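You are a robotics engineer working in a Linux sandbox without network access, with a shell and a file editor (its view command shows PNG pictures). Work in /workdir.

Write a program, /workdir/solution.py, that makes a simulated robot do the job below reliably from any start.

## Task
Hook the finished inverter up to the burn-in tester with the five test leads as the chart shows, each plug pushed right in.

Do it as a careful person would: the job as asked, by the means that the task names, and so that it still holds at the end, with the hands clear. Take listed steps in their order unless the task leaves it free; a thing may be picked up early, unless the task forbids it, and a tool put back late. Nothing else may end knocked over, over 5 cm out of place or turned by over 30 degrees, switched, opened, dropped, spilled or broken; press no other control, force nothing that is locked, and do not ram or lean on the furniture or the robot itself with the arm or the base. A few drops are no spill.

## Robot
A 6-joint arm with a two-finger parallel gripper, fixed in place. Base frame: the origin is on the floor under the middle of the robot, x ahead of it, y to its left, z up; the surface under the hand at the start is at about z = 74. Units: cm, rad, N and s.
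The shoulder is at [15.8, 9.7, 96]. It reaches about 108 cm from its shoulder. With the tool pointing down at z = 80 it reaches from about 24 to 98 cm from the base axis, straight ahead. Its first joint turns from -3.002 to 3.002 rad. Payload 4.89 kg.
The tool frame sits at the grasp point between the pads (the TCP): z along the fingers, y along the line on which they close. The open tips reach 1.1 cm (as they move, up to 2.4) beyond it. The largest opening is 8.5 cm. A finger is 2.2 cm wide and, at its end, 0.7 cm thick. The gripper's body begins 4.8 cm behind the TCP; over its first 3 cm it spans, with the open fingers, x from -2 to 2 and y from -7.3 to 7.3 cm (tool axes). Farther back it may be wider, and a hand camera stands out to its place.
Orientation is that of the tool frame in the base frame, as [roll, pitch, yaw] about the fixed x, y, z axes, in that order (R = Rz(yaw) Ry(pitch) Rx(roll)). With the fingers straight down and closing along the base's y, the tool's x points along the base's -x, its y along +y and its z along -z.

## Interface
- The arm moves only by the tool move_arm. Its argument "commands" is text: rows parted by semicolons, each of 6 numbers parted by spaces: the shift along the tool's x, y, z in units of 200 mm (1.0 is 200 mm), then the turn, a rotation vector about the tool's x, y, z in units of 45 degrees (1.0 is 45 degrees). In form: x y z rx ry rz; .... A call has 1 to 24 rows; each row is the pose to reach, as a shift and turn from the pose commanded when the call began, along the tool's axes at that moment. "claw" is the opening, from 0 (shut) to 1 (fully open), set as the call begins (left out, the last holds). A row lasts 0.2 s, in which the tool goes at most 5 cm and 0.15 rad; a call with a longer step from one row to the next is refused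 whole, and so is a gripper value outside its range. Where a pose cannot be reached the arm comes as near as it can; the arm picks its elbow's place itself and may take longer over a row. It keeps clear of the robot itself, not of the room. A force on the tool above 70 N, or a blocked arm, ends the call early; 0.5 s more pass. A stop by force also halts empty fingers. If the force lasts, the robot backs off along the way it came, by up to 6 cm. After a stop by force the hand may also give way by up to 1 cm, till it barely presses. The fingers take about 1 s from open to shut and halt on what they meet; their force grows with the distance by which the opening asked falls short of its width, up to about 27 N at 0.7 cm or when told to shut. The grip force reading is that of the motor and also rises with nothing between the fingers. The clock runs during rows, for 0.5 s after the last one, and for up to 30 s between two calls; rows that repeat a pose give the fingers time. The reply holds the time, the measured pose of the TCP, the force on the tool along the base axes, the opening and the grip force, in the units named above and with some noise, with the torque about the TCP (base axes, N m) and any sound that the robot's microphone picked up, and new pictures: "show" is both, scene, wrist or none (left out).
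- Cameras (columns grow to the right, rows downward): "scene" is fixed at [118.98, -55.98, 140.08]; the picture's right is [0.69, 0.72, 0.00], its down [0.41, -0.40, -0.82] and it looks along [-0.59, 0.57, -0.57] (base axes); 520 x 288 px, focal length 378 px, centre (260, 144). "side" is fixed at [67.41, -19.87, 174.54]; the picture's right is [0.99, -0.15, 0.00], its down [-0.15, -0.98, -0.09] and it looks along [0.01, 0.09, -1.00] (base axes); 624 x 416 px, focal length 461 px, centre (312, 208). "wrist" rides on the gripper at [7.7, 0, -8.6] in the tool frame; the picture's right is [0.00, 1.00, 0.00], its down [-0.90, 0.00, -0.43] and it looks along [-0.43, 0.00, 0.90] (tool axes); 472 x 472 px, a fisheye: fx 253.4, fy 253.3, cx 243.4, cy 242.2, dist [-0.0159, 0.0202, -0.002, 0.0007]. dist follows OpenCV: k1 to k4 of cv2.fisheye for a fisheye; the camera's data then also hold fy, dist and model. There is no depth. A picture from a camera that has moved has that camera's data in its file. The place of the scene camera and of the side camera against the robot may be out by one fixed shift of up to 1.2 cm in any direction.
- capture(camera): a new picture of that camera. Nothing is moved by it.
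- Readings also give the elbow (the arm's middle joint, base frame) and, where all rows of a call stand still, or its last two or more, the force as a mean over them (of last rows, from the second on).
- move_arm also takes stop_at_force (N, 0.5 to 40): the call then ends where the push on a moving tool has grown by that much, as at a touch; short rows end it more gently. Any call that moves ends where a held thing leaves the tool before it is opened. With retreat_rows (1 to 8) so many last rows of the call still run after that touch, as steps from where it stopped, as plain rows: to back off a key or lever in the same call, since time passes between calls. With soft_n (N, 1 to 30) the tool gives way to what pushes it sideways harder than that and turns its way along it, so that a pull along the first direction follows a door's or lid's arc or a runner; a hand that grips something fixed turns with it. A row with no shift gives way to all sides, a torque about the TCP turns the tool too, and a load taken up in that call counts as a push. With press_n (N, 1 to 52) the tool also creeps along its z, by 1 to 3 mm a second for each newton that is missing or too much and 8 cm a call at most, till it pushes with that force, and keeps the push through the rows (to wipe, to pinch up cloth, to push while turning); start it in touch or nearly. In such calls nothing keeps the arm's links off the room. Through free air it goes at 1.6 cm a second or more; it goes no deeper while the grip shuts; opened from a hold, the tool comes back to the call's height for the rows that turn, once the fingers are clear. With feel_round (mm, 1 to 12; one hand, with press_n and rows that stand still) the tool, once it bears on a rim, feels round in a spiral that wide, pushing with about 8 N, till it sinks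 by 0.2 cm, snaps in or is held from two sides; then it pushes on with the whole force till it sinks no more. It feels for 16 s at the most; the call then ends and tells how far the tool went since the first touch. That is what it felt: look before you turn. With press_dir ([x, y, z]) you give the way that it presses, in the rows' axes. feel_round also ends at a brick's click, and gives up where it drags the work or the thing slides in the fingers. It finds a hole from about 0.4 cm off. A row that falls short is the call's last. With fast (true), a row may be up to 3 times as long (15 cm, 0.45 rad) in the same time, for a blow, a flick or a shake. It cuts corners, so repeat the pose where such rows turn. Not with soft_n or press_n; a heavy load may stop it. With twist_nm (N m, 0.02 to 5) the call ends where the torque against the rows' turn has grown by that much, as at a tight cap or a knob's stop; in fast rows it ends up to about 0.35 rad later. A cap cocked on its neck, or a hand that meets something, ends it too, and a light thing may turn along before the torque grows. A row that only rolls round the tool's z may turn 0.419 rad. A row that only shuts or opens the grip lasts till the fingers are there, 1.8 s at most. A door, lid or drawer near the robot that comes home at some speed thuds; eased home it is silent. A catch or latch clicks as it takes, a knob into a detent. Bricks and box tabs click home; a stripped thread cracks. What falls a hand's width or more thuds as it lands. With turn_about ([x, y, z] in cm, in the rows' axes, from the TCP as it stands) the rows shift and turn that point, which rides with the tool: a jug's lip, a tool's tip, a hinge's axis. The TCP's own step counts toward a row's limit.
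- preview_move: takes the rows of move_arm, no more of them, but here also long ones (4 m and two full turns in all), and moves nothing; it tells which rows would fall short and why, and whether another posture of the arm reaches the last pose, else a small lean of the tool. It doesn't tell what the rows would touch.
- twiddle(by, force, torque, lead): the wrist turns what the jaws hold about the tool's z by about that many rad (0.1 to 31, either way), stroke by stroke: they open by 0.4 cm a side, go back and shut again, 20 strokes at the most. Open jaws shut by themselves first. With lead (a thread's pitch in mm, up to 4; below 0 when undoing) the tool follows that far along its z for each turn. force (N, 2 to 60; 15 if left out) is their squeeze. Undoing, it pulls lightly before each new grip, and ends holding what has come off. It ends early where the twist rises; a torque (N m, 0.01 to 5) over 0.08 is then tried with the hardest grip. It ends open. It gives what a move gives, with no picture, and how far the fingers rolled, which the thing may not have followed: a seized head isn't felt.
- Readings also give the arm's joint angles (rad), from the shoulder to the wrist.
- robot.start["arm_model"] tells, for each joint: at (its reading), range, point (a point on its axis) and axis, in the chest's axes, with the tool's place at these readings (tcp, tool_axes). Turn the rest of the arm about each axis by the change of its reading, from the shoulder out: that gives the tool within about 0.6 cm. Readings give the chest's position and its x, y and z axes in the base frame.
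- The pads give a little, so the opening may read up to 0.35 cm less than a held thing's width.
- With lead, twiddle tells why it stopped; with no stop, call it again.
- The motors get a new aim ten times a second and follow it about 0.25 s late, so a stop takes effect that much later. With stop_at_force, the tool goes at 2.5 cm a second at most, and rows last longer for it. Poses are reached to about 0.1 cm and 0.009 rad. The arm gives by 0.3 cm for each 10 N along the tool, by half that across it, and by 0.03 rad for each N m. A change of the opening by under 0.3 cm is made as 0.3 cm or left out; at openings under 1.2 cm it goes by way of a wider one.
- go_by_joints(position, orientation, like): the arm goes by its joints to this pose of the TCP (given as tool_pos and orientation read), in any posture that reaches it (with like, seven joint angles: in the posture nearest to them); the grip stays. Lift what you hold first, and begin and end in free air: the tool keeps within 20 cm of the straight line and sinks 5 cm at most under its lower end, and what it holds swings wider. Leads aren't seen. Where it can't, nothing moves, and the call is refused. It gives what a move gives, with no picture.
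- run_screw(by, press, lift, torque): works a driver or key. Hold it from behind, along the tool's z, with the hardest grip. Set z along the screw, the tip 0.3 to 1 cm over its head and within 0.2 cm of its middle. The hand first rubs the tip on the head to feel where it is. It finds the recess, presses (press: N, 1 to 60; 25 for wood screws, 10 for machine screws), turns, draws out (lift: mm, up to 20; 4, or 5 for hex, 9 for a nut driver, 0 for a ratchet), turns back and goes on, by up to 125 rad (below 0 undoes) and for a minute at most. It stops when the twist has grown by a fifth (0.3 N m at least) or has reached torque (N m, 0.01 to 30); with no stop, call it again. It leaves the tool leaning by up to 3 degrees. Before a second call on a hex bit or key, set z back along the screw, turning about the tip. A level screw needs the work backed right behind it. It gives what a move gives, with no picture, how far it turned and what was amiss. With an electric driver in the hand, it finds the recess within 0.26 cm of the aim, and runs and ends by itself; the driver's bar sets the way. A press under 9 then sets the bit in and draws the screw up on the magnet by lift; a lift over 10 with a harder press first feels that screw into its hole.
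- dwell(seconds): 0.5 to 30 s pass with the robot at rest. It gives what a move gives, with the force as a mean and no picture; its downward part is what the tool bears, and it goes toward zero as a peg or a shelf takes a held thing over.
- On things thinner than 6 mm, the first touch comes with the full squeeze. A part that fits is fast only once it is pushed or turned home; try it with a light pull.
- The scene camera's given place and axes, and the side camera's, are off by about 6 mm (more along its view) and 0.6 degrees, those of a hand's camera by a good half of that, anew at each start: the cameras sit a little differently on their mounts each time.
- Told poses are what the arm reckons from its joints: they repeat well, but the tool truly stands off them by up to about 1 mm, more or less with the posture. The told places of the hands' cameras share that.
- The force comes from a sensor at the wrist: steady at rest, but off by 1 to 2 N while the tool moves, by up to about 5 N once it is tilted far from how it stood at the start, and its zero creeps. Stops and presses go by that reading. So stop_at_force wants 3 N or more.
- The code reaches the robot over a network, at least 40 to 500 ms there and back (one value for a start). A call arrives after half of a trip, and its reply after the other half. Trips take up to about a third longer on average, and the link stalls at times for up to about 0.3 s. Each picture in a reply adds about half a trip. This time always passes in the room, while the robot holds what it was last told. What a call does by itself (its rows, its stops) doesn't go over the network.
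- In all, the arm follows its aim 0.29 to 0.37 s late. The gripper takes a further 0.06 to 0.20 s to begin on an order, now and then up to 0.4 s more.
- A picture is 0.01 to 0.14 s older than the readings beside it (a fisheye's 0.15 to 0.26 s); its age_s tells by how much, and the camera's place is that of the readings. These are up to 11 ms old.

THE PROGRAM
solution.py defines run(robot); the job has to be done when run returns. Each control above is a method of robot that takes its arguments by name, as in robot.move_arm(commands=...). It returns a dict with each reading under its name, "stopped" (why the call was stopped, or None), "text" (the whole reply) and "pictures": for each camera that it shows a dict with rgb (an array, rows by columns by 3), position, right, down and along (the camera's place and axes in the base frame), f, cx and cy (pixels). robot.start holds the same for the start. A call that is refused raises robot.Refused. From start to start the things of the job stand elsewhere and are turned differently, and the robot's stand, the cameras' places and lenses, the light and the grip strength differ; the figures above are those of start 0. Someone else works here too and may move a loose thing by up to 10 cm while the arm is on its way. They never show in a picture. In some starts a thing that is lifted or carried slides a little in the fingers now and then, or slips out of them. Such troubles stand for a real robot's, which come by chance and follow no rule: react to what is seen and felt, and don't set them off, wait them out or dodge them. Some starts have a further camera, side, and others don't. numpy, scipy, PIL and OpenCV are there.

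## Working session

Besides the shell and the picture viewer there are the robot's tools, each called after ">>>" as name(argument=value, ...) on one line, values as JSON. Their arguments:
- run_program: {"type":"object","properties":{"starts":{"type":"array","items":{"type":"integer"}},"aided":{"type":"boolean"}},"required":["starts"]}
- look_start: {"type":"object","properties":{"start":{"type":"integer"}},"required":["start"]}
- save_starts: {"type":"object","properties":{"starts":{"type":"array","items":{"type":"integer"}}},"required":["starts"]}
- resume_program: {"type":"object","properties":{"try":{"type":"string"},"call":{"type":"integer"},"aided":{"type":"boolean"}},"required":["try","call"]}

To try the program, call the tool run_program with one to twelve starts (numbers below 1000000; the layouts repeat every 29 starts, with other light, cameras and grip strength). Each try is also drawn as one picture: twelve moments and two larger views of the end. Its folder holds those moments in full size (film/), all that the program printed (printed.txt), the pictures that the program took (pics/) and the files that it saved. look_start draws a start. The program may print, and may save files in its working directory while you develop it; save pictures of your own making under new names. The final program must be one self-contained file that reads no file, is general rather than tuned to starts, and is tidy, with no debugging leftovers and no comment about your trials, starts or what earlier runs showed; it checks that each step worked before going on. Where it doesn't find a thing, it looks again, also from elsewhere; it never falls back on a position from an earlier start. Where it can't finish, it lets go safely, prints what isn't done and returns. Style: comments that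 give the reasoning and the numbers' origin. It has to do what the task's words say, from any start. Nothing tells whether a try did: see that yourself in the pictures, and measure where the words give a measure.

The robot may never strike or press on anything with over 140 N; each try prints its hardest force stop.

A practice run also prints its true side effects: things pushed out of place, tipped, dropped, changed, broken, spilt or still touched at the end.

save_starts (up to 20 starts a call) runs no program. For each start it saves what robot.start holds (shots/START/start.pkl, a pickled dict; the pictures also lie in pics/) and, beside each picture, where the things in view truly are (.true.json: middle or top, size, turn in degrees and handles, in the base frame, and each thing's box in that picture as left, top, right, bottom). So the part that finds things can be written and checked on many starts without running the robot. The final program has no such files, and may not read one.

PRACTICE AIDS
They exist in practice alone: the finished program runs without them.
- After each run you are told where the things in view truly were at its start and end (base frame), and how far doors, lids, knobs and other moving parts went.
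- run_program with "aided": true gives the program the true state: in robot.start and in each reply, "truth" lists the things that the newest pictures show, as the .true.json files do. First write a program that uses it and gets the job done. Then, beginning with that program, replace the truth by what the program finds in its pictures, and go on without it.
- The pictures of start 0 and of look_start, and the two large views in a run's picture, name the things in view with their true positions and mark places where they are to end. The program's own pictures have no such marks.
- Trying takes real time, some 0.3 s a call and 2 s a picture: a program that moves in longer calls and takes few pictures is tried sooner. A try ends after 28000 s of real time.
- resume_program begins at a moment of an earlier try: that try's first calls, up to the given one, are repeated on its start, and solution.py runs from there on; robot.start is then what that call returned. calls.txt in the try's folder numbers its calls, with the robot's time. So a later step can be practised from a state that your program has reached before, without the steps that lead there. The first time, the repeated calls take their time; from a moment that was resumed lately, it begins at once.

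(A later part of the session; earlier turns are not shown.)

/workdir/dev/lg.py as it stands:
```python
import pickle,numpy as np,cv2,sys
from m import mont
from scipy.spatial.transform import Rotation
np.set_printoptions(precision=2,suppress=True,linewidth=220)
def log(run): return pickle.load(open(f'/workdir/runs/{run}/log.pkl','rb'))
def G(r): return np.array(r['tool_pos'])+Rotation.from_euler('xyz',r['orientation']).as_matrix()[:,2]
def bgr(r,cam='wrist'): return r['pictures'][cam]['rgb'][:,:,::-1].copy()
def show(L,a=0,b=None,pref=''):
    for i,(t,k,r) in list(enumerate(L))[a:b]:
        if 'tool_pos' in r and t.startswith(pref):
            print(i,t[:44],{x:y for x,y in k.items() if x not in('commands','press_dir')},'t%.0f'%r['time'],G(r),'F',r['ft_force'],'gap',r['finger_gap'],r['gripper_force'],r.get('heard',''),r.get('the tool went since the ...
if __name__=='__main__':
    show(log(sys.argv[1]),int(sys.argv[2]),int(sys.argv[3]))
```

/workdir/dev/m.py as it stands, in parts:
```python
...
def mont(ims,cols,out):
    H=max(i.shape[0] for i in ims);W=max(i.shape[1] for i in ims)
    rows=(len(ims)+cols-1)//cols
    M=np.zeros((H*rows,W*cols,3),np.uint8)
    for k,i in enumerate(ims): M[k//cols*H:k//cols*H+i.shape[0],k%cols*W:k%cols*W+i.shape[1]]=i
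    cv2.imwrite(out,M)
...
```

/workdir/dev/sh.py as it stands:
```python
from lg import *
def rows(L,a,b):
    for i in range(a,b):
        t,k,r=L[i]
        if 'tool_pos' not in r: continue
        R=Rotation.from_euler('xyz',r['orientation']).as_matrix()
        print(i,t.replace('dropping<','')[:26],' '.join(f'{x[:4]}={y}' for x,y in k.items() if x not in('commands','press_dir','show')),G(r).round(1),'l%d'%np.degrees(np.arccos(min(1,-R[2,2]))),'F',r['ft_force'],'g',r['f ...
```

>>> run_program(starts=[300,301,302,303,304,305,306,307,308,309,310,311])

```text
start 300: the program ran to its end; ended at 313 s after 156 calls; force stops 0; side effects: none; picture: runs/019_start300/film.png
truly, at the start (base frame, cm): red test lead middle [74.0, -4.7, 75.1]; red plug middle [53.5, -4.8, 76.9], turned 0.0 degrees; red plug middle [94.5, -4.8, 76.9], turned 180.0 degrees; black test lead middle [74.0, -2.0, 75.0]; black plug middle [50.9, -2.1, 76.9], turned 0.0 degrees; black plug middle [97.1, -2.1, 76.9], turned 180.0 degrees; brown test lead middle [74.0, 0.7, 75.1]; brown plug middle [53.5, 0.6, 76.9], turned 0.0 degrees; brown plug middle [94.5, 0.6, 76.9], turned 180.0 degrees; blue test lead middle [74.0, 3.4, 75.0]; blue plug middle [50.9, 3.3, 76.9], turned 0.0 degrees; blue plug middle [97.1, 3.3, 76.9], turned 180.0 degrees; green test lead middle [74.0, 6.1, 75.1]; green plug middle [53.5, 6.0, 76.9], turned 0.0 degrees; green plug middle [94.5, 6.0, 76.9], turned 180.0 degrees; light switch rocker middle [50.0, 43.3, 119.3], turned to 7.0 degrees (shut -7.0, open 7.0)
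truly, at the end (base frame, cm): red test lead middle [65.8, 8.8, 77.5]; red plug middle [52.9, 13.6, 79.9], turned -72.0 degrees; red plug middle [79.5, 19.8, 79.9], turned -145.0 degrees; black test lead middle [72.9, 7.8, 77.6]; black plug middle [57.1, 13.6, 79.9], turned -54.0 degrees; black plug middle [84.8, 19.8, 79.9], turned -146.0 degrees; brown test lead middle [75.8, 6.0, 76.9]; brown plug middle [61.3, 13.6, 80.0], turned -69.0 degrees; brown plug middle [90.2, 13.6, 79.9], turned -107.0 degrees; blue test lead middle [72.7, 3.2, 76.8]; blue plug middle [65.5, 13.6, 79.9], turned -74.0 degrees; blue plug middle [84.8, 13.6, 79.9], turned -106.0 degrees; green test lead middle [74.3, 4.9, 76.4]; green plug middle [69.7, 13.6, 79.9], turned -73.0 degrees; green plug middle [79.5, 13.6, 79.9], turned -107.0 degrees; burn-in tester middle [87.5, 16.6, 76.6], turned 0.0 degrees
truly, parts that move: light switch rocker turns from -7 (shut) to 7 (open) degrees: 7 at the start, 7 to 7 on the way, 7 at the end
All five leads are plugged in.

start 301: the program ran to its end; ended at 358 s after 158 calls; force stops 0; side effects: none; picture: runs/019_start301/film.png
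truly, at the start (base frame, cm): red test lead middle [74.0, -14.7, 75.1]; red plug middle [53.5, -14.8, 76.9], turned 0.0 degrees; red plug middle [94.5, -14.8, 76.9], turned 180.0 degrees; black test lead middle [74.0, -12.0, 75.0]; black plug middle [50.9, -12.1, 76.9], turned 0.0 degrees; black plug middle [97.1, -12.1, 76.9], turned 180.0 degrees; brown test lead middle [74.0, -9.3, 75.1]; brown plug middle [53.5, -9.4, 76.9], turned 0.0 degrees; brown plug middle [94.5, -9.4, 76.9], turned 180.0 degrees; blue test lead middle [74.0, -6.6, 75.0]; blue plug middle [50.9, -6.7, 76.9], turned 0.0 degrees; blue plug middle [97.1, -6.7, 76.9], turned 180.0 degrees; green test lead middle [74.0, -3.9, 75.1]; green plug middle [53.5, -4.0, 76.9], turned 0.0 degrees; green plug middle [94.5, -4.0, 76.9], turned 180.0 degrees; door lever middle [13.9, 37.2, 102.1], turned to -0.0 degrees (shut 0.0, open 40.0)
truly, at the end (base frame, cm): red test lead middle [65.8, -1.1, 77.5]; red plug middle [52.9, 3.6, 79.9], turned -72.0 degrees; red plug middle [79.5, 9.8, 79.9], turned -144.0 degrees; black test lead middle [72.6, -2.6, 77.6]; black plug middle [57.1, 3.6, 79.9], turned -57.0 degrees; black plug middle [84.8, 9.8, 79.9], turned -141.0 degrees; brown test lead middle [75.8, -4.1, 76.9]; brown plug middle [61.3, 3.6, 79.9], turned -68.0 degrees; brown plug middle [90.2, 3.6, 79.9], turned -109.0 degrees; blue test lead middle [71.4, -6.0, 76.7]; blue plug middle [65.5, 3.6, 79.9], turned -72.0 degrees; blue plug middle [84.8, 3.6, 79.9], turned -107.0 degrees; green test lead middle [74.4, -5.0, 76.4]; green plug middle [69.7, 3.6, 80.0], turned -73.0 degrees; green plug middle [79.5, 3.6, 79.9], turned -106.0 degrees; burn-in tester middle [87.5, 6.6, 76.6],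 turned 0.0 degrees
truly, parts that move: door lever turns from 0 (shut) to 40 (open) degrees: -0 at the start, -0 to -0 on the way, -0 at the end
All five leads are plugged in.

start 302: the program ran to its end; ended at 317 s after 158 calls; force stops 0; side effects: none; picture: runs/019_start302/film.png
truly, at the start (base frame, cm): red test lead middle [74.0, -19.7, 75.1]; red plug middle [53.5, -19.8, 76.9], turned 0.0 degrees; red plug middle [94.5, -19.8, 76.9], turned 180.0 degrees; black test lead middle [74.0, -17.0, 75.0]; black plug middle [50.9, -17.1, 76.9], turned 0.0 degrees; black plug middle [97.1, -17.1, 76.9], turned 180.0 degrees; brown test lead middle [74.0, -14.3, 75.1]; brown plug middle [53.5, -14.4, 76.9], turned 0.0 degrees; brown plug middle [94.5, -14.4, 76.9], turned 180.0 degrees; blue test lead middle [74.0, -11.6, 75.0]; blue plug middle [50.9, -11.7, 76.9], turned 0.0 degrees; blue plug middle [97.1, -11.7, 76.9], turned 180.0 degrees; green test lead middle [74.0, -8.9, 75.1]; green plug middle [53.5, -9.0, 76.9], turned 0.0 degrees; green plug middle [94.5, -9.0, 76.9], turned 180.0 degrees; door lever middle [13.9, 32.2, 102.1], turned to -0.0 degrees (shut 0.0, open 40.0)
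truly, at the end (base frame, cm): red test lead middle [65.8, -6.1, 77.5]; red plug middle [52.9, -1.4, 79.9], turned -70.0 degrees; red plug middle [79.5, 4.8, 79.9], turned -146.0 degrees; black test lead middle [73.1, -7.1, 77.6]; black plug middle [57.1, -1.4, 79.9], turned -50.0 degrees; black plug middle [84.8, 4.8, 79.9], turned -146.0 degrees; brown test lead middle [75.8, -9.2, 77.1]; brown plug middle [61.3, -1.4, 79.9], turned -68.0 degrees; brown plug middle [90.2, -1.4, 79.9], turned -105.0 degrees; blue test lead middle [72.1, -11.5, 76.6]; blue plug middle [65.5, -1.4, 79.9], turned -73.0 degrees; blue plug middle [84.8, -1.4, 79.9], turned -108.0 degrees; green test lead middle [74.3, -10.2, 76.4]; green plug middle [69.7, -1.4, 79.9], turned -73.0 degrees; green plug middle [79.5, -1.4, 79.9], turned -107.0 degrees; burn-in tester middle [87.5, 1.6, 76.6], turned 0.0 degrees
truly, parts that move: door lever turns from 0 (shut) to 40 (open) degrees: -0 at the start, -0 to -0 on the way, -0 at the end
All five leads are plugged in.

start 303: the program ran to its end; ended at 662 s after 326 calls; force stops 1, the hardest at 1140 N; side effects: none; picture: runs/019_start303/film.png
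truly, at the start (base frame, cm): red test lead middle [74.0, -9.7, 75.1]; red plug middle [53.5, -9.8, 76.9], turned 0.0 degrees; red plug middle [94.5, -9.8, 76.9], turned 180.0 degrees; black test lead middle [74.0, -6.9, 75.0]; black plug middle [50.9, -7.1, 76.9], turned 0.0 degrees; black plug middle [97.1, -7.1, 76.9], turned 180.0 degrees; brown test lead middle [74.0, -4.3, 75.1]; brown plug middle [53.5, -4.4, 76.9], turned 0.0 degrees; brown plug middle [94.5, -4.4, 76.9], turned 180.0 degrees; blue test lead middle [74.0, -1.5, 75.0]; blue plug middle [50.9, -1.7, 76.9], turned 0.0 degrees; blue plug middle [97.1, -1.7, 76.9], turned -180.0 degrees; green test lead middle [74.0, 1.1, 75.1]; green plug middle [53.5, 1.0, 76.9], turned 0.0 degrees; green plug middle [94.5, 1.0, 76.9], turned 180.0 degrees; finished inverter middle [60.5, 11.6, 76.6], turned 0.0 degrees
truly, at the end (base frame, cm): red test lead middle [65.8, 3.9, 77.5]; red plug middle [52.9, 8.6, 79.9], turned -72.0 degrees; red plug middle [79.5, 14.8, 79.9], turned -145.0 degrees; black test lead middle [71.4, 2.5, 77.7]; black plug middle [57.1, 8.6, 79.9], turned -90.0 degrees; black plug middle [84.8, 14.8, 79.9], turned -143.0 degrees; brown test lead middle [75.8, 0.9, 76.9]; brown plug middle [61.3, 8.6, 79.9], turned -67.0 degrees; brown plug middle [90.2, 8.6, 79.9], turned -110.0 degrees; blue test lead middle [70.8, -0.7, 76.8]; blue plug middle [65.5, 8.6, 79.9], turned -78.0 degrees; blue plug middle [84.8, 8.6, 79.9], turned -108.0 degrees; green test lead middle [74.3, -0.1, 76.4]; green plug middle [69.7, 8.6, 79.9], turned -77.0 degrees; green plug middle [79.5, 8.6, 79.9], turned -106.0 degrees; burn-in tester middle [87.5, 11.6, 76.6], turned 0.0 degrees
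The black lead's plug for the inverter: it does not sit in its socket.
The black lead's plug for the inverter: it does not sit in its socket.
The black lead's plug for the inverter: it does not sit in its socket.
The black lead's plug for the inverter: it is held awkwardly and is first laid on its box.
The red lead's plug for the tester: the arm was stopped on its way: stopped in row 3: the held thing left the tool; the commanded pose is now the measured one.
All five leads are plugged in.

start 304: the program ran to its end; ended at 337 s after 155 calls; force stops 0; side effects: none; picture: runs/019_start304/film.png
truly, at the start (base frame, cm): red test lead middle [69.0, -9.7, 75.1]; red plug middle [48.5, -9.8, 76.9], turned 0.0 degrees; red plug middle [89.5, -9.8, 76.9], turned 180.0 degrees; black test lead middle [69.0, -6.9, 75.0]; black plug middle [45.9, -7.1, 76.9], turned 0.0 degrees; black plug middle [92.1, -7.1, 76.9], turned 180.0 degrees; brown test lead middle [69.0, -4.3, 75.1]; brown plug middle [48.5, -4.4, 76.9], turned 0.0 degrees; brown plug middle [89.5, -4.4, 76.9], turned 180.0 degrees; blue test lead middle [69.0, -1.5, 75.0]; blue plug middle [45.9, -1.7, 76.9], turned 0.0 degrees; blue plug middle [92.1, -1.7, 76.9], turned -180.0 degrees; green test lead middle [69.0, 1.1, 75.1]; green plug middle [48.5, 1.0, 76.9], turned 0.0 degrees; green plug middle [89.5, 1.0, 76.9], turned 180.0 degrees; hook-up chart middle [69.0, 29.1, 87.3], turned 0.0 degrees
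truly, at the end (base frame, cm): red test lead middle [60.9, 3.9, 77.5]; red plug middle [47.9, 8.6, 79.9], turned -69.0 degrees; red plug middle [74.5, 14.8, 79.9], turned -145.0 degrees; black test lead middle [67.7, 2.6, 77.6]; black plug middle [52.1, 8.6, 79.9], turned -58.0 degrees; black plug middle [79.8, 14.8, 79.9], turned -143.0 degrees; brown test lead middle [70.8, 1.0, 76.9]; brown plug middle [56.3, 8.6, 79.9], turned -68.0 degrees; brown plug middle [85.2, 8.6, 79.9], turned -108.0 degrees; blue test lead middle [66.7, -1.3, 76.7]; blue plug middle [60.5, 8.6, 79.9], turned -74.0 degrees; blue plug middle [79.8, 8.6, 79.9], turned -106.0 degrees; green test lead middle [69.3, -0.1, 76.4]; green plug middle [64.7, 8.6, 80.0], turned -73.0 degrees; green plug middle [74.5, 8.6, 79.9], turned -107.0 degrees; burn-in tester middle [82.5, 11.6, 76.6], turned 0.0 degrees
All five leads are plugged in.

start 305: the program ran to its end; ended at 352 s after 155 calls; force stops 0; side effects: none; picture: runs/019_start305/film.png
truly, at the start (base frame, cm): red test lead middle [79.0, -9.7, 75.1]; red plug middle [58.5, -9.8, 76.9], turned 0.0 degrees; red plug middle [99.5, -9.8, 76.9], turned 180.0 degrees; black test lead middle [79.0, -7.0, 75.0]; black plug middle [55.9, -7.1, 76.9], turned 0.0 degrees; black plug middle [102.1, -7.1, 76.9], turned 180.0 degrees; brown test lead middle [79.0, -4.3, 75.1]; brown plug middle [58.5, -4.4, 76.9], turned 0.0 degrees; brown plug middle [99.5, -4.4, 76.9], turned 180.0 degrees; blue test lead middle [79.0, -1.6, 75.0]; blue plug middle [55.9, -1.7, 76.9], turned 0.0 degrees; blue plug middle [102.1, -1.7, 76.9], turned 180.0 degrees; green test lead middle [79.0, 1.1, 75.1]; green plug middle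 [58.5, 1.0, 76.9], turned 0.0 degrees; green plug middle [99.5, 1.0, 76.9], turned 180.0 degrees; finished inverter middle [65.5, 11.6, 76.6], turned 0.0 degrees
truly, at the end (base frame, cm): red test lead middle [70.9, 3.9, 77.5]; red plug middle [57.9, 8.6, 79.9], turned -70.0 degrees; red plug middle [84.5, 14.8, 79.9], turned -146.0 degrees; black test lead middle [77.7, 2.7, 77.5]; black plug middle [62.1, 8.6, 79.9], turned -58.0 degrees; black plug middle [89.8, 14.8, 79.9], turned -144.0 degrees; brown test lead middle [80.5, 0.9, 76.9]; brown plug middle [66.3, 8.6, 80.0], turned -70.0 degrees; brown plug middle [95.2, 8.6, 79.9], turned -115.0 degrees; blue test lead middle [77.4, -1.7, 76.8]; blue plug middle [70.5, 8.6, 79.9], turned -74.0 degrees; blue plug middle [89.8, 8.6, 79.9], turned -107.0 degrees; green test lead middle [79.3, -0.1, 76.4]; green plug middle [74.7, 8.6, 79.9], turned -73.0 degrees; green plug middle [84.5, 8.6, 79.9], turned -108.0 degrees; burn-in tester middle [92.5, 11.6, 76.6], turned 0.0 degrees
All five leads are plugged in.

start 306: the program ran to its end; ended at 307 s after 157 calls; force stops 0; side effects: none; picture: runs/019_start306/film.png
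truly, at the start (base frame, cm): red test lead middle [74.0, 0.3, 75.1]; red plug middle [53.5, 0.2, 76.9], turned 0.0 degrees; red plug middle [94.5, 0.2, 76.9], turned 180.0 degrees; black test lead middle [74.0, 3.1, 75.0]; black plug middle [50.9, 2.9, 76.9], turned 0.0 degrees; black plug middle [97.1, 2.9, 76.9], turned 180.0 degrees; brown test lead middle [74.0, 5.7, 75.1]; brown plug middle [53.5, 5.6, 76.9], turned 0.0 degrees; brown plug middle [94.5, 5.6, 76.9], turned 180.0 degrees; blue test lead middle [74.0, 8.5, 75.0]; blue plug middle [50.9, 8.3, 76.9], turned 0.0 degrees; blue plug middle [97.1, 8.3, 76.9], turned -180.0 degrees; green test lead middle [74.0, 11.1, 75.1]; green plug middle [53.5, 11.0, 76.9], turned 0.0 degrees; green plug middle [94.5, 11.0, 76.9], turned 180.0 degrees; finished inverter middle [60.5, 21.6, 76.6], turned 0.0 degrees
truly, at the end (base frame, cm): red test lead middle [65.8, 13.9, 77.5]; red plug middle [52.9, 18.6, 79.9], turned -71.0 degrees; red plug middle [79.5, 24.8, 79.9], turned -144.0 degrees; black test lead middle [72.8, 12.6, 77.6]; black plug middle [57.1, 18.6, 79.9], turned -56.0 degrees; black plug middle [84.8, 24.8, 79.9], turned -144.0 degrees; brown test lead middle [75.9, 11.0, 76.9]; brown plug middle [61.3, 18.6, 79.9], turned -68.0 degrees; brown plug middle [90.2, 18.6, 79.9], turned -107.0 degrees; blue test lead middle [71.8, 8.7, 76.8]; blue plug middle [65.5, 18.6, 80.0], turned -73.0 degrees; blue plug middle [84.8, 18.6, 79.9], turned -107.0 degrees; green test lead middle [74.3, 10.0, 76.4]; green plug middle [69.7, 18.6, 79.9], turned -73.0 degrees; green plug middle [79.5, 18.6, 79.9], turned -107.0 degrees; burn-in tester middle [87.5, 21.6, 76.6], turned 0.0 degrees
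All five leads are plugged in.

start 307: the program ran to its end; ended at 357 s after 156 calls; force stops 0; side effects: none; picture: runs/019_start307/film.png
truly, at the start (base frame, cm): red test lead middle [79.0, -14.7, 75.1]; red plug middle [58.5, -14.8, 76.9], turned 0.0 degrees; red plug middle [99.5, -14.8, 76.9], turned 180.0 degrees; black test lead middle [79.0, -12.0, 75.0]; black plug middle [55.9, -12.1, 76.9], turned 0.0 degrees; black plug middle [102.1, -12.1, 76.9], turned 180.0 degrees; brown test lead middle [79.0, -9.3, 75.1]; brown plug middle [58.5, -9.4, 76.9], turned 0.0 degrees; brown plug middle [99.5, -9.4, 76.9], turned 180.0 degrees; blue test lead middle [79.0, -6.6, 75.0]; blue plug middle [55.9, -6.7, 76.9], turned 0.0 degrees; blue plug middle [102.1, -6.7, 76.9], turned 180.0 degrees; green test lead middle [79.0, -3.9, 75.1]; green plug middle [58.5, -4.0, 76.9], turned 0.0 degrees; green plug middle [99.5, -4.0, 76.9], turned 180.0 degrees; finished inverter middle [65.5, 6.6, 76.6], turned 0.0 degrees
truly, at the end (base frame, cm): red test lead middle [70.8, -1.1, 77.5]; red plug middle [57.9, 3.6, 79.9], turned -71.0 degrees; red plug middle [84.5, 9.8, 79.9], turned -145.0 degrees; black test lead middle [77.6, -2.5, 77.6]; black plug middle [62.1, 3.6, 79.9], turned -56.0 degrees; black plug middle [89.8, 9.8, 79.9], turned -143.0 degrees; brown test lead middle [80.9, -4.1, 77.0]; brown plug middle [66.3, 3.6, 79.9], turned -68.0 degrees; brown plug middle [95.2, 3.6, 79.9], turned -106.0 degrees; blue test lead middle [76.4, -6.1, 76.7]; blue plug middle [70.5, 3.6, 79.9], turned -73.0 degrees; blue plug middle [89.8, 3.6, 79.9], turned -110.0 degrees; green test lead middle [79.3, -5.2, 76.4]; green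 plug middle [74.7, 3.6, 79.9], turned -74.0 degrees; green plug middle [84.5, 3.6, 79.9], turned -107.0 degrees; burn-in tester middle [92.5, 6.6, 76.6], turned 0.0 degrees
All five leads are plugged in.

start 308: the program ran to its end; ended at 561 s after 265 calls; force stops 0; side effects: none; picture: runs/019_start308/film.png
truly, at the start (base frame, cm): red test lead middle [74.0, -4.7, 75.1]; red plug middle [53.5, -4.8, 76.9], turned 0.0 degrees; red plug middle [94.5, -4.8, 76.9], turned 180.0 degrees; black test lead middle [74.0, -1.9, 75.0]; black plug middle [50.9, -2.1, 76.9], turned 0.0 degrees; black plug middle [97.1, -2.1, 76.9], turned 180.0 degrees; brown test lead middle [74.0, 0.7, 75.1]; brown plug middle [53.5, 0.6, 76.9], turned 0.0 degrees; brown plug middle [94.5, 0.6, 76.9], turned 180.0 degrees; blue test lead middle [74.0, 3.5, 75.0]; blue plug middle [50.9, 3.3, 76.9], turned 0.0 degrees; blue plug middle [97.1, 3.3, 76.9], turned -180.0 degrees; green test lead middle [74.0, 6.1, 75.1]; green plug middle [53.5, 6.0, 76.9], turned 0.0 degrees; green plug middle [94.5, 6.0, 76.9], turned 180.0 degrees; door lever middle [13.9, 47.2, 102.1], turned to -0.0 degrees (shut 0.0, open 40.0)
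truly, at the end (base frame, cm): red test lead middle [65.7, 8.9, 77.6]; red plug middle [52.9, 13.6, 80.0], turned -74.0 degrees; red plug middle [79.5, 19.8, 79.9], turned -145.0 degrees; black test lead middle [72.3, 10.6, 78.6]; black plug middle [57.1, 13.6, 79.9], turned -48.0 degrees; black plug middle [84.8, 19.8, 79.9], turned 86.0 degrees; brown test lead middle [76.0, 6.0, 76.9]; brown plug middle [61.3, 13.6, 79.9], turned -66.0 degrees; brown plug middle [90.2, 13.6, 79.9], turned -108.0 degrees; blue test lead middle [70.6, 4.9, 77.4]; blue plug middle [65.5, 13.6, 79.9], turned -75.0 degrees; blue plug middle [84.8, 13.6, 79.9], turned -147.0 degrees; green test lead middle [74.4, 4.9, 76.4]; green plug middle [69.7, 13.6, 79.9], turned -76.0 degrees; green plug middle [79.5, 13.6, 79.9], turned -104.0 degrees; burn-in tester middle [87.5, 16.6, 76.6], turned 0.0 degrees
truly, parts that move: door lever turns from 0 (shut) to 40 (open) degrees: -0 at the start, -0 to -0 on the way, -0 at the end
The brown lead's plug for the inverter: it does not sit in its socket.
The brown lead's plug for the inverter: the fingers could not get hold of it.
The black lead's plug for the tester: the pin did not find the hole.
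All five leads are plugged in.

start 309: the program ran to its end; ended at 340 s after 158 calls; force stops 0; side effects: none; picture: runs/019_start309/film.png
truly, at the start (base frame, cm): red test lead middle [74.0, -9.7, 75.1]; red plug middle [53.5, -9.8, 76.9], turned 0.0 degrees; red plug middle [94.5, -9.8, 76.9], turned 180.0 degrees; black test lead middle [74.0, -6.9, 75.0]; black plug middle [50.9, -7.1, 76.9], turned 0.0 degrees; black plug middle [97.1, -7.1, 76.9], turned 180.0 degrees; brown test lead middle [74.0, -4.3, 75.1]; brown plug middle [53.5, -4.4, 76.9], turned 0.0 degrees; brown plug middle [94.5, -4.4, 76.9], turned 180.0 degrees; blue test lead middle [74.0, -1.5, 75.0]; blue plug middle [50.9, -1.7, 76.9], turned 0.0 degrees; blue plug middle [97.1, -1.7, 76.9], turned -180.0 degrees; green test lead middle [74.0, 1.1, 75.1]; green plug middle [53.5, 1.0, 76.9], turned 0.0 degrees; green plug middle [94.5, 1.0, 76.9], turned 180.0 degrees
truly, at the end (base frame, cm): red test lead middle [65.8, 3.9, 77.4]; red plug middle [52.9, 8.6, 79.9], turned -71.0 degrees; red plug middle [79.5, 14.8, 79.9], turned -145.0 degrees; black test lead middle [72.6, 2.5, 77.6]; black plug middle [57.1, 8.6, 79.9], turned -56.0 degrees; black plug middle [84.8, 14.8, 79.9], turned -141.0 degrees; brown test lead middle [75.9, 1.0, 76.9]; brown plug middle [61.3, 8.6, 79.9], turned -68.0 degrees; brown plug middle [90.2, 8.6, 79.9], turned -107.0 degrees; blue test lead middle [71.4, -1.0, 76.7]; blue plug middle [65.5, 8.6, 79.9], turned -73.0 degrees; blue plug middle [84.8, 8.6, 79.9], turned -111.0 degrees; green test lead middle [74.3, -0.1, 76.4]; green plug middle [69.7, 8.6, 79.9], turned -74.0 degrees; green plug middle [79.5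, 8.6, 79.9], turned -106.0 degrees; burn-in tester middle [87.5, 11.6, 76.6], turned 0.0 degrees
All five leads are plugged in.

start 310: the program ran to its end; ended at 306 s after 159 calls; force stops 0; side effects: none; picture: runs/019_start310/film.png
truly, at the start (base frame, cm): red test lead middle [69.0, -9.7, 75.1]; red plug middle [48.5, -9.8, 76.9], turned 0.0 degrees; red plug middle [89.5, -9.8, 76.9], turned 180.0 degrees; black test lead middle [69.0, -7.0, 75.0]; black plug middle [45.9, -7.1, 76.9], turned 0.0 degrees; black plug middle [92.1, -7.1, 76.9], turned 180.0 degrees; brown test lead middle [69.0, -4.3, 75.1]; brown plug middle [48.5, -4.4, 76.9], turned 0.0 degrees; brown plug middle [89.5, -4.4, 76.9], turned 180.0 degrees; blue test lead middle [69.0, -1.6, 75.0]; blue plug middle [45.9, -1.7, 76.9], turned 0.0 degrees; blue plug middle [92.1, -1.7, 76.9], turned 180.0 degrees; green test lead middle [69.0, 1.1, 75.1]; green plug middle [48.5, 1.0, 76.9], turned 0.0 degrees; green plug middle [89.5, 1.0, 76.9], turned 180.0 degrees; finished inverter middle [55.5, 11.6, 76.6], turned 0.0 degrees
truly, at the end (base frame, cm): red test lead middle [60.9, 3.9, 77.5]; red plug middle [47.9, 8.6, 79.9], turned -71.0 degrees; red plug middle [74.5, 14.8, 79.9], turned -145.0 degrees; black test lead middle [67.6, 2.6, 77.6]; black plug middle [52.1, 8.6, 79.9], turned -56.0 degrees; black plug middle [79.8, 14.8, 79.9], turned -146.0 degrees; brown test lead middle [70.8, 0.9, 76.9]; brown plug middle [56.3, 8.6, 79.9], turned -68.0 degrees; brown plug middle [85.2, 8.6, 79.9], turned -108.0 degrees; blue test lead middle [66.4, -1.0, 76.7]; blue plug middle [60.5, 8.6, 79.9], turned -73.0 degrees; blue plug middle [79.8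, 8.6, 79.9], turned -109.0 degrees; green test lead middle [69.3, -0.1, 76.4]; green plug middle [64.7, 8.6, 79.9], turned -73.0 degrees; green plug middle [74.5, 8.6, 79.9], turned -107.0 degrees; burn-in tester middle [82.5, 11.6, 76.6], turned 0.0 degrees
All five leads are plugged in.

start 311: the program ran to its end; ended at 344 s after 158 calls; force stops 0; side effects: none; picture: runs/019_start311/film.png
truly, at the start (base frame, cm): red test lead middle [79.0, -9.7, 75.1]; red plug middle [58.5, -9.8, 76.9], turned 0.0 degrees; red plug middle [99.5, -9.8, 76.9], turned 180.0 degrees; black test lead middle [79.0, -6.9, 75.0]; black plug middle [55.9, -7.1, 76.9], turned 0.0 degrees; black plug middle [102.1, -7.1, 76.9], turned 180.0 degrees; brown test lead middle [79.0, -4.3, 75.1]; brown plug middle [58.5, -4.4, 76.9], turned 0.0 degrees; brown plug middle [99.5, -4.4, 76.9], turned 180.0 degrees; blue test lead middle [79.0, -1.5, 75.0]; blue plug middle [55.9, -1.7, 76.9], turned 0.0 degrees; blue plug middle [102.1, -1.7, 76.9], turned -180.0 degrees; green test lead middle [79.0, 1.1, 75.1]; green plug middle [58.5, 1.0, 76.9], turned 0.0 degrees; green plug middle [99.5, 1.0, 76.9], turned 180.0 degrees; finished inverter middle [65.5, 11.6, 76.6], turned 0.0 degrees
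truly, at the end (base frame, cm): red test lead middle [70.8, 3.9, 77.5]; red plug middle [57.9, 8.6, 79.9], turned -71.0 degrees; red plug middle [84.5, 14.8, 79.9], turned -145.0 degrees; black test lead middle [77.5, 2.6, 77.6]; black plug middle [62.1, 8.6, 79.9], turned -56.0 degrees; black plug middle [89.8, 14.8, 79.9], turned -146.0 degrees; brown test lead middle [80.8, 1.0, 76.9]; brown plug middle [66.3, 8.6, 79.9], turned -68.0 degrees; brown plug middle [95.2, 8.6, 79.9], turned -108.0 degrees; blue test lead middle [76.3, -1.0, 76.7]; blue plug middle [70.5, 8.6, 79.9], turned -74.0 degrees; blue plug middle [89.8, 8.6, 79.9], turned -108.0 degrees; green test lead middle [79.3, 0.0, 76.4]; green plug middle [74.7, 8.6, 79.9], turned -74.0 degrees; green plug middle [84.5, 8.6, 79.9], turned -108.0 degrees; burn-in tester middle [92.5, 11.6, 76.6], turned 0.0 degrees
All five leads are plugged in.
```

```bash
cd /workdir/dev; python - <<'E'
from sh import *
L=log('019_start303')
for i,(t,k,r) in enumerate(L):
    s=r.get('stopped') or ''
    if s and not any(w in s for w in('changed by as much','it sank','left the tool')): print(i,s[:300]); print(r['text']); print(k); rows(L,i-16,i+4)
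E
```

```text
163 stopped in row 1: the force on the tool passed its limit at 1140 N (the readings are from after the stop); the commanded pose is now the measured one
time: 331.8
tool_pos: [58.45, 10.78, 88.29]
orientation: [3.046, 0.063, -3.136]
ft_force: [-0.5, 0.1, 0.2]
ft_torque: [0.01, -0.06, 0.01]
finger_gap: 0.84
gripper_force: 0.4
joint angles: [-0.098, 0.239, 0.0, 2.039, 2.332, 1.47, -0.105]
elbow: [16.11, -0.31, 137.29]
joints allow a turn about the tool's z of: [3.142, -2.793]
chest position: [-0.02, -0.02, 96.01]
chest axes: [[1.0, -0.0001, 0.0001], [0.0001, 1.0, 0.0001], [-0.0001, -0.0001, 1.0]]
stops so far: 1, the hardest at 1140 N
stopped in row 1: the force on the tool passed its limit at 1140 N (the readings are from after the stop); the commanded pose is now the measured one
{'commands': '0.00096 0.00490 0.20568 0.00000 0.00000 0.00000', 'stop_at_force': 4}
147 black I rise_to<views_roun claw=0.35 [56.3  2.4 87.5] l11 F [-0.3, -0.5, 0.7] g 3.0 0.1  
148 black I look<look_at<views  [51.  -1.  87.1] l14 F [-0.3, 0.4, 0.9] g 3.0 0.0  
149 black I look<look_at<views  [60.1 -6.3 87.3] l8 F [-0.4, 0.4, 0.7] g 3.0 0.0  
150 black I look<look_at<views  [67.7 -1.3 87.7] l1 F [-0.3, 0.1, 0.3] g 3.0 0.2  
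151 black I look<look_at<views  [59.8  6.9 87.6] l6 F [-0.6, 0.1, 0.8] g 3.0 0.0  
152 black I rise_to<views_roun claw=0.35 [59.9  6.9 87.6] l6 F [-0.3, -0.2, 1.0] g 3.0 0.2  
153 black I look<look_at<views  [83.4 -6.  87.8] l19 F [-0.7, 0.9, 0.4] g 3.0 0.0  
154 black I look<look_at<views  [ 92.6 -10.9  87.9] l24 F [-0.4, 0.3, 0.6] g 3.0 0.1  
155 black I look<look_at<views  [101.6  -6.2  87.8] l24 F [-0.1, 0.4, 0.4] g 3.0 0.0  
156 black I look<look_at<views  [92.8  1.6 87.3] l25 F [-0.3, 0.5, 0.4] g 3.0 0.1  
157 black I rise_to<views_roun claw=0.35 [92.7  1.7 87.4] l25 F [-0.4, 0.4, 0.5] g 3.0 0.0  
158 black I look<look_at<views  [ 81.4 -17.4  88. ] l17 F [-0.1, 0.2, 0.7] g 3.0 0.1  
159 black I look<look_at<views  [ 90.3 -22.1  88.1] l25 F [-0.7, 0.5, 0.5] g 3.0 0.0  
160 black I look<look_at<views  [ 99.3 -17.3  87.9] l25 F [-0.8, 0.0, 0.1] g 3.0 0.0  
161 black I look<look_at<views  [90.3 -9.6 87.7] l24 F [-0.5, 0.5, 0.6] g 3.0 0.1  
162 black I press_on_top<conne claw=0 [57.1  7.5 87.3] l0 F [-0.5, 0.0, 0.5] g 0.0 21.3  
163 black I press_on_top<conne stop=4 [58.5 10.9 87.3] l6 F [-0.5, 0.1, 0.2] g 0.84 0.4  1: the force on the tool 
164 black I press_down<press_o pres=8 [58.5 10.8 86.3] l6 F [-0.4, 0.6, 0.9] g 0.84 0.0  
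165 black I press_down<press_o pres=8 [58.4 11.8 85.3] l6 F [-0.5, 0.0, 0.6] g 0.84 0.0  
166 black I press_down<press_h pres=20 [58.5 11.8 81.4] l6 F [-0.3, 0.5, 0.8] g 0.84 0.2  
```

```bash
cd /workdir/dev; python - <<'E'
from sh import *
L=log('019_start303')
rows(L,96,140)
print('...')
rows(L,162,172)
ims=[bgr(L[i][2]) for i in (148,149,150,151)]
mont(ims,2,'/workdir/view/a.png')
E
ls ../runs/019_start303 ../runs/019_start303/film
```

```text
96 brown T rise_to<push_in<co  [90.1  8.4 85.9] l20 F [-0.7, -0.3, 0.7] g 2.95 0.1  
97 black T rise_to<sight_in_r  [90.1  8.4 87.5] l20 F [-0.6, 0.1, 0.6] g 2.95 0.1  
98 black T look<sight_in_rack claw=0.35 [98.9 -7.2 87.4] l20 F [-0.5, 0.7, 0.2] g 2.95 0.0  
99 black T draw_out<connect<c claw=0.35 [97.  -7.2 82.3] l20 F [-0.4, 0.6, -0.1] g 2.95 0.1  
100 black T lower_to<draw_out< stop=4 [97.  -7.1 77.9] l20 F [-0.9, 0.3, 0.1] g 2.95 0.0  
101 black T lower_to<draw_out<  [97.  -7.2 78.1] l20 F [-0.5, 0.5, 0.6] g 2.95 0.0  
102 black T shut_on<draw_out<c claw=0 [97.  -7.2 78.1] l20 F [-0.3, 0.3, 0.4] g 1.24 25.4  
103 black T draw_out<connect<c  [97.  -7.2 80.5] l20 F [-0.9, 0.1, -0.1] g 1.24 26.4  
104 black T draw_out<connect<c  [92.   1.2 87.4] l20 F [-0.9, 0.0, 0.0] g 1.24 25.8  
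105 black T look<hover<push_in  [84.8 14.8 87.4] l19 F [-0.6, 0.2, 0.4] g 1.24 26.0  
106 black T push_in<connect<co stop=5 [84.8 14.8 82.3] l19 F [-0.6, 0.4, 0.9] g 1.24 25.9  2: the force on the tool 
107 black T press_down<push_in pres=14 feel=4 [84.8 14.7 81.5] l20 F [-1.1, -0.3, 1.9] g 1.24 25.7  10: it sank and bears aga
108 black T press_down<press_h pres=30 [84.8 14.7 81.1] l20 F [-8.0, 1.5, 30.0] g 1.24 25.4 snap 
109 black T push_in<connect<co claw=0.35 [84.8 14.7 81. ] l20 F [-0.9, 0.4, 0.9] g 2.95 0.1  
110 black T rise_to<push_in<co  [84.9 14.7 85.9] l20 F [-0.8, 0.4, -0.1] g 2.95 0.0  
111 black I rise_to<sight_in_r  [84.9 14.8 87.4] l20 F [-0.8, 0.4, 0.2] g 2.95 0.0  
112 black I look<sight_in_rack claw=0.35 [52.8 -7.1 87.4] l0 F [-1.1, 0.4, 0.2] g 2.95 0.0  
113 black I draw_out<connect<c claw=0.35 [50.8 -7.1 82.2] l0 F [-0.8, -0.3, 0.0] g 2.92 0.1  
114 black I lower_to<draw_out< stop=4 [50.9 -7.1 77.8] l0 F [-0.8, 0.3, 0.6] g 2.92 0.0  
115 black I lower_to<draw_out<  [50.8 -7.  78. ] l0 F [-0.5, 0.1, 0.1] g 2.95 0.1  
116 black I shut_on<draw_out<c claw=0 [50.8 -7.1 78. ] l0 F [-2.1, -2.2, 0.3] g 1.27 25.7  
117 black I draw_out<connect<c  [50.9 -7.  80.4] l0 F [-0.5, -0.2, -0.2] g 1.27 25.7  
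118 black I draw_out<connect<c  [55.8  1.2 87.4] l0 F [-0.6, -0.1, -0.4] g 1.27 25.6  
119 black I look<hover<push_in  [57.   8.7 87.2] l0 F [-0.8, -0.5, -0.4] g 1.27 25.9  
120 black I push_in<connect<co stop=5 [57.   8.7 82.7] l0 F [-1.1, 0.0, 1.5] g 1.27 25.4  2: the force on the tool 
121 black I press_down<push_in pres=14 feel=4 [57.1  8.3 82.2] l1 F [0.2, 1.0, 0.9] g 1.27 25.7  10: it sank and bears aga
122 black I press_down<press_h pres=30 [57.1  8.3 82. ] l1 F [-7.5, 1.4, 28.3] g 1.27 25.9  
123 black I press_down<press_h pres=40 [57.1  8.3 80.8] l1 F [-6.9, -0.4, 33.3] g 1.24 25.4  
124 black I push_in<connect<co claw=0.35 [57.1  8.3 80.8] l1 F [-0.5, 0.1, -0.2] g 3.0 0.0  
125 black I rise_to<push_in<co  [57.2  8.3 86.1] l1 F [-0.4, 0.5, 0.4] g 3.0 0.0  
126 black I press_on_top<conne claw=0 [57.   8.5 87.4] l0 F [-0.8, 0.1, 0.0] g 0.0 21.0  
127 black I press_on_top<conne stop=4 [56.9  8.5 85.1] l0 F [-0.9, 0.5, 1.5] g 0.0 21.2  1: the force on the tool 
128 black I press_down<press_h pres=20 [57.   8.6 85.1] l0 F [-4.0, 1.4, 20.2] g 0.0 21.2  
129 black I press_down<press_h pres=30 [57.   8.6 85.1] l0 F [-5.7, 3.4, 30.0] g 0.0 20.7  
130 black I press_down<press_h pres=40 [57.1  8.6 85.1] l0 F [-7.8, 4.2, 39.9] g 0.0 20.7  
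131 black I press_down<press_h pres=48 [57.1  8.6 85. ] l0 F [-6.7, 5.1, 46.4] g 0.0 21.3  
132 black I rise_to<press_on_t  [57.   8.5 85.4] l0 F [-0.3, 0.2, 0.3] g 0.0 21.0  
133 black I let_go<connect_lea claw=0.35 [57.   8.5 85.4] l0 F [-0.2, -0.1, 0.4] g 3.0 0.2  
134 black I let_go<connect_lea  [57.   8.6 87.5] l0 F [-0.6, 0.3, 0.3] g 3.0 0.1  
135 black I rise_to<views_roun claw=0.35 [57.   8.6 87.5] l0 F [-0.7, 0.0, 0.7] g 3.0 0.0  
136 black I look<look_at<views  [63.3 -9.2 95.4] l4 F [-0.9, 0.2, 0.4] g 3.0 0.1  
137 black I look<look_at<views  [63.   4.  95.5] l4 F [-0.4, 0.1, 0.3] g 3.0 0.1  
138 black I look<look_at<views  [75.2  3.2 95.5] l12 F [-0.7, 0.5, 0.2] g 3.0 0.1  
139 black I look<look_at<views  [75.4 -9.1 95.8] l11 F [-0.5, 0.6, 0.5] g 3.0 0.2  
...
162 black I press_on_top<conne claw=0 [57.1  7.5 87.3] l0 F [-0.5, 0.0, 0.5] g 0.0 21.3  
163 black I press_on_top<conne stop=4 [58.5 10.9 87.3] l6 F [-0.5, 0.1, 0.2] g 0.84 0.4  1: the force on the tool 
164 black I press_down<press_o pres=8 [58.5 10.8 86.3] l6 F [-0.4, 0.6, 0.9] g 0.84 0.0  
165 black I press_down<press_o pres=8 [58.4 11.8 85.3] l6 F [-0.5, 0.0, 0.6] g 0.84 0.0  
166 black I press_down<press_h pres=20 [58.5 11.8 81.4] l6 F [-0.3, 0.5, 0.8] g 0.84 0.2  
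167 black I press_down<press_h pres=30 [58.7 11.8 81.1] l6 F [-0.7, 5.9, 31.6] g 0.68 0.0  
168 black I press_down<press_h pres=40 [58.7 11.9 81.1] l6 F [-0.2, 6.4, 38.5] g 0.68 0.1  
169 black I press_down<press_h pres=48 [58.8 11.9 81. ] l6 F [0.2, 10.1, 47.5] g 0.6 0.0  
170 black I rise_to<press_on_t  [58.5 11.7 85.3] l7 F [-0.4, -0.1, 0.8] g 0.84 0.1  
171 black I let_go<connect_lea claw=0.35 [58.5 11.7 85.4] l7 F [-0.5, -0.1, 0.8] g 2.95 0.1  
../runs/019_start303:
calls.txt
film
film.png
log.pkl
pics
printed.txt
solution.py

../runs/019_start303/film:
00_0s.png
01_17s.png
02_56s.png
03_82s.png
04_110s.png
05_159s.png
06_202s.png
07_283s.png
08_350s.png
09_431s.png
10_600s.png
11_662s.png
```

View /workdir/view/a.png

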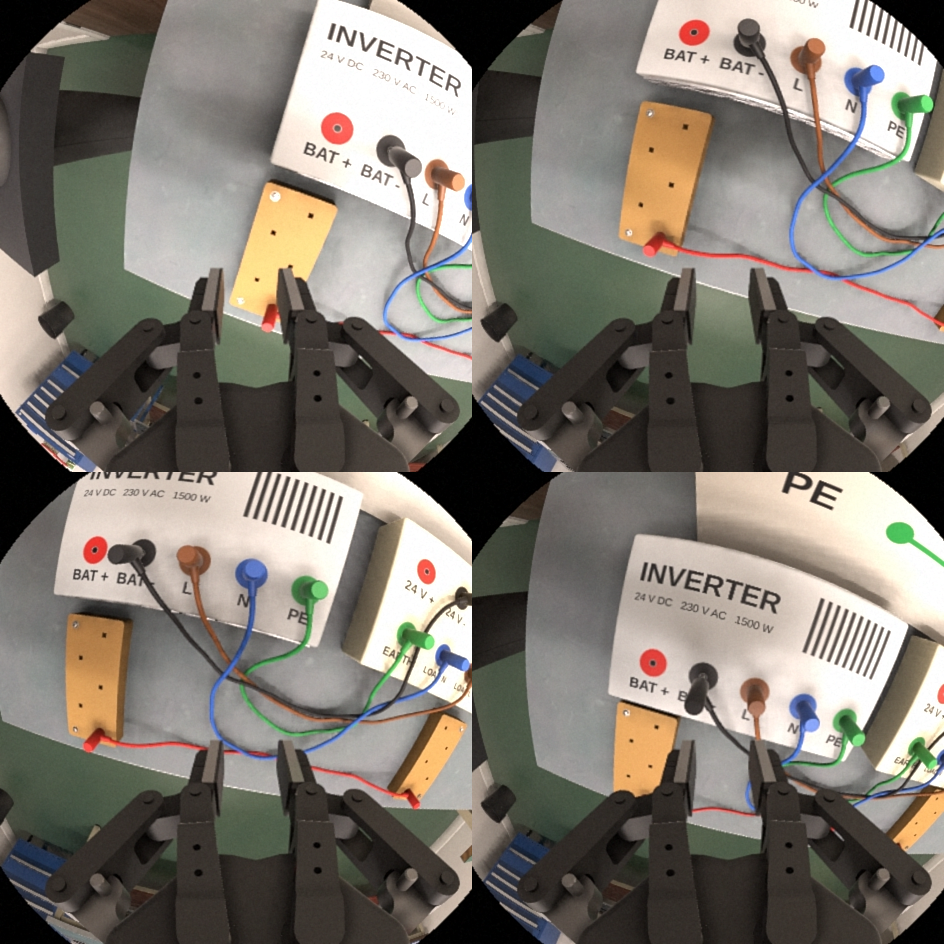

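```bash
cd /workdir/dev; python - <<'E'
from sh import *
L=log('019_start303')
rows(L,172,230)
idx=[i for i in range(172,200) if L[i][2].get('pictures')]
print(idx)
ims=[bgr(L[i][2]) for i in (119,idx[1],idx[6],idx[7],idx[8],idx[9])]
mont(ims,3,'/workdir/view/a.png')
E
```

```text
172 black I let_go<connect_lea  [58.5 11.7 87.5] l7 F [-0.3, 0.3, 0.5] g 2.95 0.1  
173 black I rise_to<views_roun claw=0.35 [58.5 11.7 87.4] l7 F [-0.7, 0.7, 0.3] g 2.95 0.0  
174 black I look<look_at<views  [ 61.9 -11.4  95.2] l7 F [-0.4, 0.5, 0.7] g 2.95 0.1  
175 black I look<look_at<views  [61.7  2.  95.4] l6 F [-0.1, -0.2, 0.4] g 2.95 0.2  
176 black I look<look_at<views  [73.9  1.4 95.5] l10 F [-0.5, 0.3, 0.4] g 2.95 0.1  
177 black I look<look_at<views  [ 74.  -11.   95.7] l9 F [-0.7, 0.6, 0.2] g 2.95 0.0  
178 black I look<look_at<views  [ 87.7 -10.8  94.9] l24 F [-1.1, 0.7, 0.2] g 2.95 0.0  
179 black I look<look_at<views  [87.9  1.2 94.5] l25 F [-0.2, 0.6, 0.4] g 2.95 0.1  
180 black I rise_to<views_roun claw=0.35 [87.9  1.1 94.5] l25 F [-0.4, 0.6, 0.3] g 2.95 0.1  
181 black I look<look_at<views  [51.9  0.  87.1] l14 F [-0.2, 0.5, 0.8] g 2.95 0.0  
182 black I look<look_at<views  [60.8 -5.3 87.3] l7 F [-1.1, 0.1, 0.4] g 2.95 0.1  
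183 black I look<look_at<views  [68.3 -0.2 87.6] l1 F [-1.2, 0.3, 0.3] g 2.95 0.0  
184 black I look<look_at<views  [60.4  7.9 87.6] l5 F [-0.7, 0.1, 0.0] g 2.95 0.1  
185 black I rise_to<views_roun claw=0.35 [60.4  7.9 87.6] l5 F [-0.3, 0.2, 0.3] g 2.95 0.0  
186 black I look<look_at<views  [83.6 -6.  87.6] l19 F [-0.6, 0.6, 0.5] g 2.95 0.1  
187 black I look<look_at<views  [ 92.8 -10.8  87.6] l24 F [-0.5, 1.0, 0.8] g 2.95 0.1  
188 black I look<look_at<views  [101.9  -5.9  87.4] l24 F [-1.0, 0.1, 0.4] g 2.95 0.1  
189 black I look<look_at<views  [92.9  1.6 87.5] l25 F [-0.8, 0.1, 0.4] g 2.95 0.2  
190 black I rise_to<views_roun claw=0.35 [92.9  1.6 87.6] l25 F [-0.3, 0.8, 0.3] g 2.95 0.0  
191 black I look<look_at<views  [48.9 -5.6 86.9] l14 F [-0.4, 0.2, 0.7] g 2.95 0.0  
192 black I look<look_at<views  [ 58.3 -10.8  87.1] l10 F [-0.8, 0.4, 0.3] g 2.95 0.0  
193 black I look<look_at<views  [65.9 -5.5 87.6] l1 F [-0.7, 0.0, 0.6] g 2.95 0.1  
194 black I look<look_at<views  [58.1  2.8 87.3] l9 F [-0.6, 0.1, 1.0] g 2.95 0.0  
195 black I rise_to<views_roun claw=0.35 [58.1  2.8 87.4] l9 F [-0.5, 0.0, 0.7] g 2.95 0.1  
196 black I look<look_at<views  [46.4 -5.8 86.8] l14 F [-0.5, 0.5, 0.7] g 2.95 0.0  
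197 black I look<look_at<views  [ 56.  -11.1  86.9] l12 F [-1.0, 0.6, 0.7] g 2.95 0.0  
198 black I look<look_at<views  [63.9 -5.9 87.5] l3 F [-1.0, 0.5, 0.3] g 2.95 0.1  
199 black I look<look_at<views  [56.   2.4 87.3] l11 F [-0.4, -0.2, 0.6] g 2.95 0.0  
200 black I press_on_top<conne claw=0 [56.8  9.9 87.4] l0 F [-0.7, -0.1, 0.7] g 0.0 21.6  
201 black I press_on_top<conne stop=4 [56.8  9.9 85. ] l0 F [-1.4, 0.8, 1.8] g 0.0 21.1  1: the force on the tool 
202 black I press_down<press_o pres=8 [56.9  9.9 85. ] l0 F [-2.2, 1.0, 7.9] g 0.0 21.5  
203 black I press_down<press_o pres=8 [57.   8.7 84.8] l0 F [-2.4, 3.3, 8.1] g 0.0 21.2  
204 black I press_down<press_h pres=20 [57.   8.7 84.8] l0 F [-3.6, 3.7, 20.0] g 0.0 15.9  
205 black I press_down<press_h pres=30 [57.1  8.8 84.8] l0 F [-5.3, 4.6, 29.7] g 0.0 16.4  
206 black I press_down<press_h pres=40 [57.1  8.8 84.8] l0 F [-6.9, 6.2, 39.8] g 0.0 15.5  
207 black I press_down<press_h pres=48 [57.1  8.8 84.7] l0 F [-8.8, 7.0, 49.1] g 0.0 16.3  
208 black I rise_to<press_on_t  [57.   8.6 85.4] l0 F [-0.9, 0.1, 0.2] g 0.0 21.3  
209 black I let_go<connect_lea claw=0.35 [57.   8.6 85.4] l0 F [-0.8, 0.6, 0.0] g 3.0 0.1  
210 black I let_go<connect_lea  [57.   8.6 87.5] l0 F [-0.9, 0.4, 0.6] g 3.0 0.1  
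211 black I rise_to<views_roun claw=0.35 [57.   8.6 87.5] l0 F [-0.8, 0.0, 0.6] g 3.0 0.1  
212 black I look<look_at<views  [ 62.6 -10.3  95.4] l6 F [-0.8, 0.9, 0.4] g 3.0 0.0  
213 black I look<look_at<views  [62.3  3.  95.6] l5 F [-0.8, 0.6, 0.2] g 3.0 0.0  
214 black I look<look_at<views  [74.6  2.3 95.5] l11 F [-0.8, 0.4, 0.8] g 3.0 0.0  
215 black I look<look_at<views  [ 74.7 -10.2  95.8] l11 F [-0.5, 0.8, 0.8] g 3.0 0.1  
216 black I look<look_at<views  [ 88.7 -10.   95.1] l24 F [-0.9, 0.8, 0.5] g 3.0 0.1  
217 black I look<look_at<views  [88.8  2.  94.6] l24 F [-0.8, 0.8, 0.1] g 3.0 0.0  
218 black I rise_to<views_roun claw=0.35 [88.9  2.  94.6] l24 F [-0.6, 0.5, 0.5] g 3.0 0.0  
219 black I look<look_at<views  [46.3 -5.9 87. ] l14 F [-0.4, 0.3, 0.7] g 3.0 0.1  
220 black I look<look_at<views  [ 56.  -11.1  86.9] l12 F [-0.7, 0.8, 0.5] g 3.0 0.0  
221 black I look<look_at<views  [63.8 -5.9 87.6] l3 F [-0.7, 0.0, 0.6] g 3.0 0.0  
222 black I look<look_at<views  [55.9  2.3 87.4] l12 F [-0.2, 0.2, 0.3] g 3.0 0.1  
223 black I rise_to<views_roun claw=0.35 [55.9  2.3 87.6] l12 F [-0.5, 0.1, 0.1] g 3.0 0.1  
224 black I look<look_at<views  [83.7 -6.  87.7] l19 F [-0.6, 0.9, 0.9] g 3.0 0.2  
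225 black I look<look_at<views  [ 92.8 -10.8  87.8] l24 F [-0.6, 0.7, 0.4] g 3.0 0.0  
226 black I look<look_at<views  [101.9  -6.1  87.6] l24 F [-0.9, 0.6, 0.4] g 3.0 0.1  
227 black I look<look_at<views  [93.   1.7 87.4] l24 F [-0.1, 0.8, 0.4] g 3.0 0.1  
228 black I rise_to<views_roun claw=0.35 [92.9  1.7 87.5] l24 F [-0.1, 0.4, 0.6] g 3.0 0.0  
229 black I look<look_at<views  [51.  -0.6 87.2] l14 F [-0.2, 0.3, 0.4] g 3.0 0.1  
[174, 175, 176, 177, 178, 179, 181, 182, 183, 184, 186, 187, 188, 189, 191, 192, 193, 194, 196, 197, 198, 199]
```

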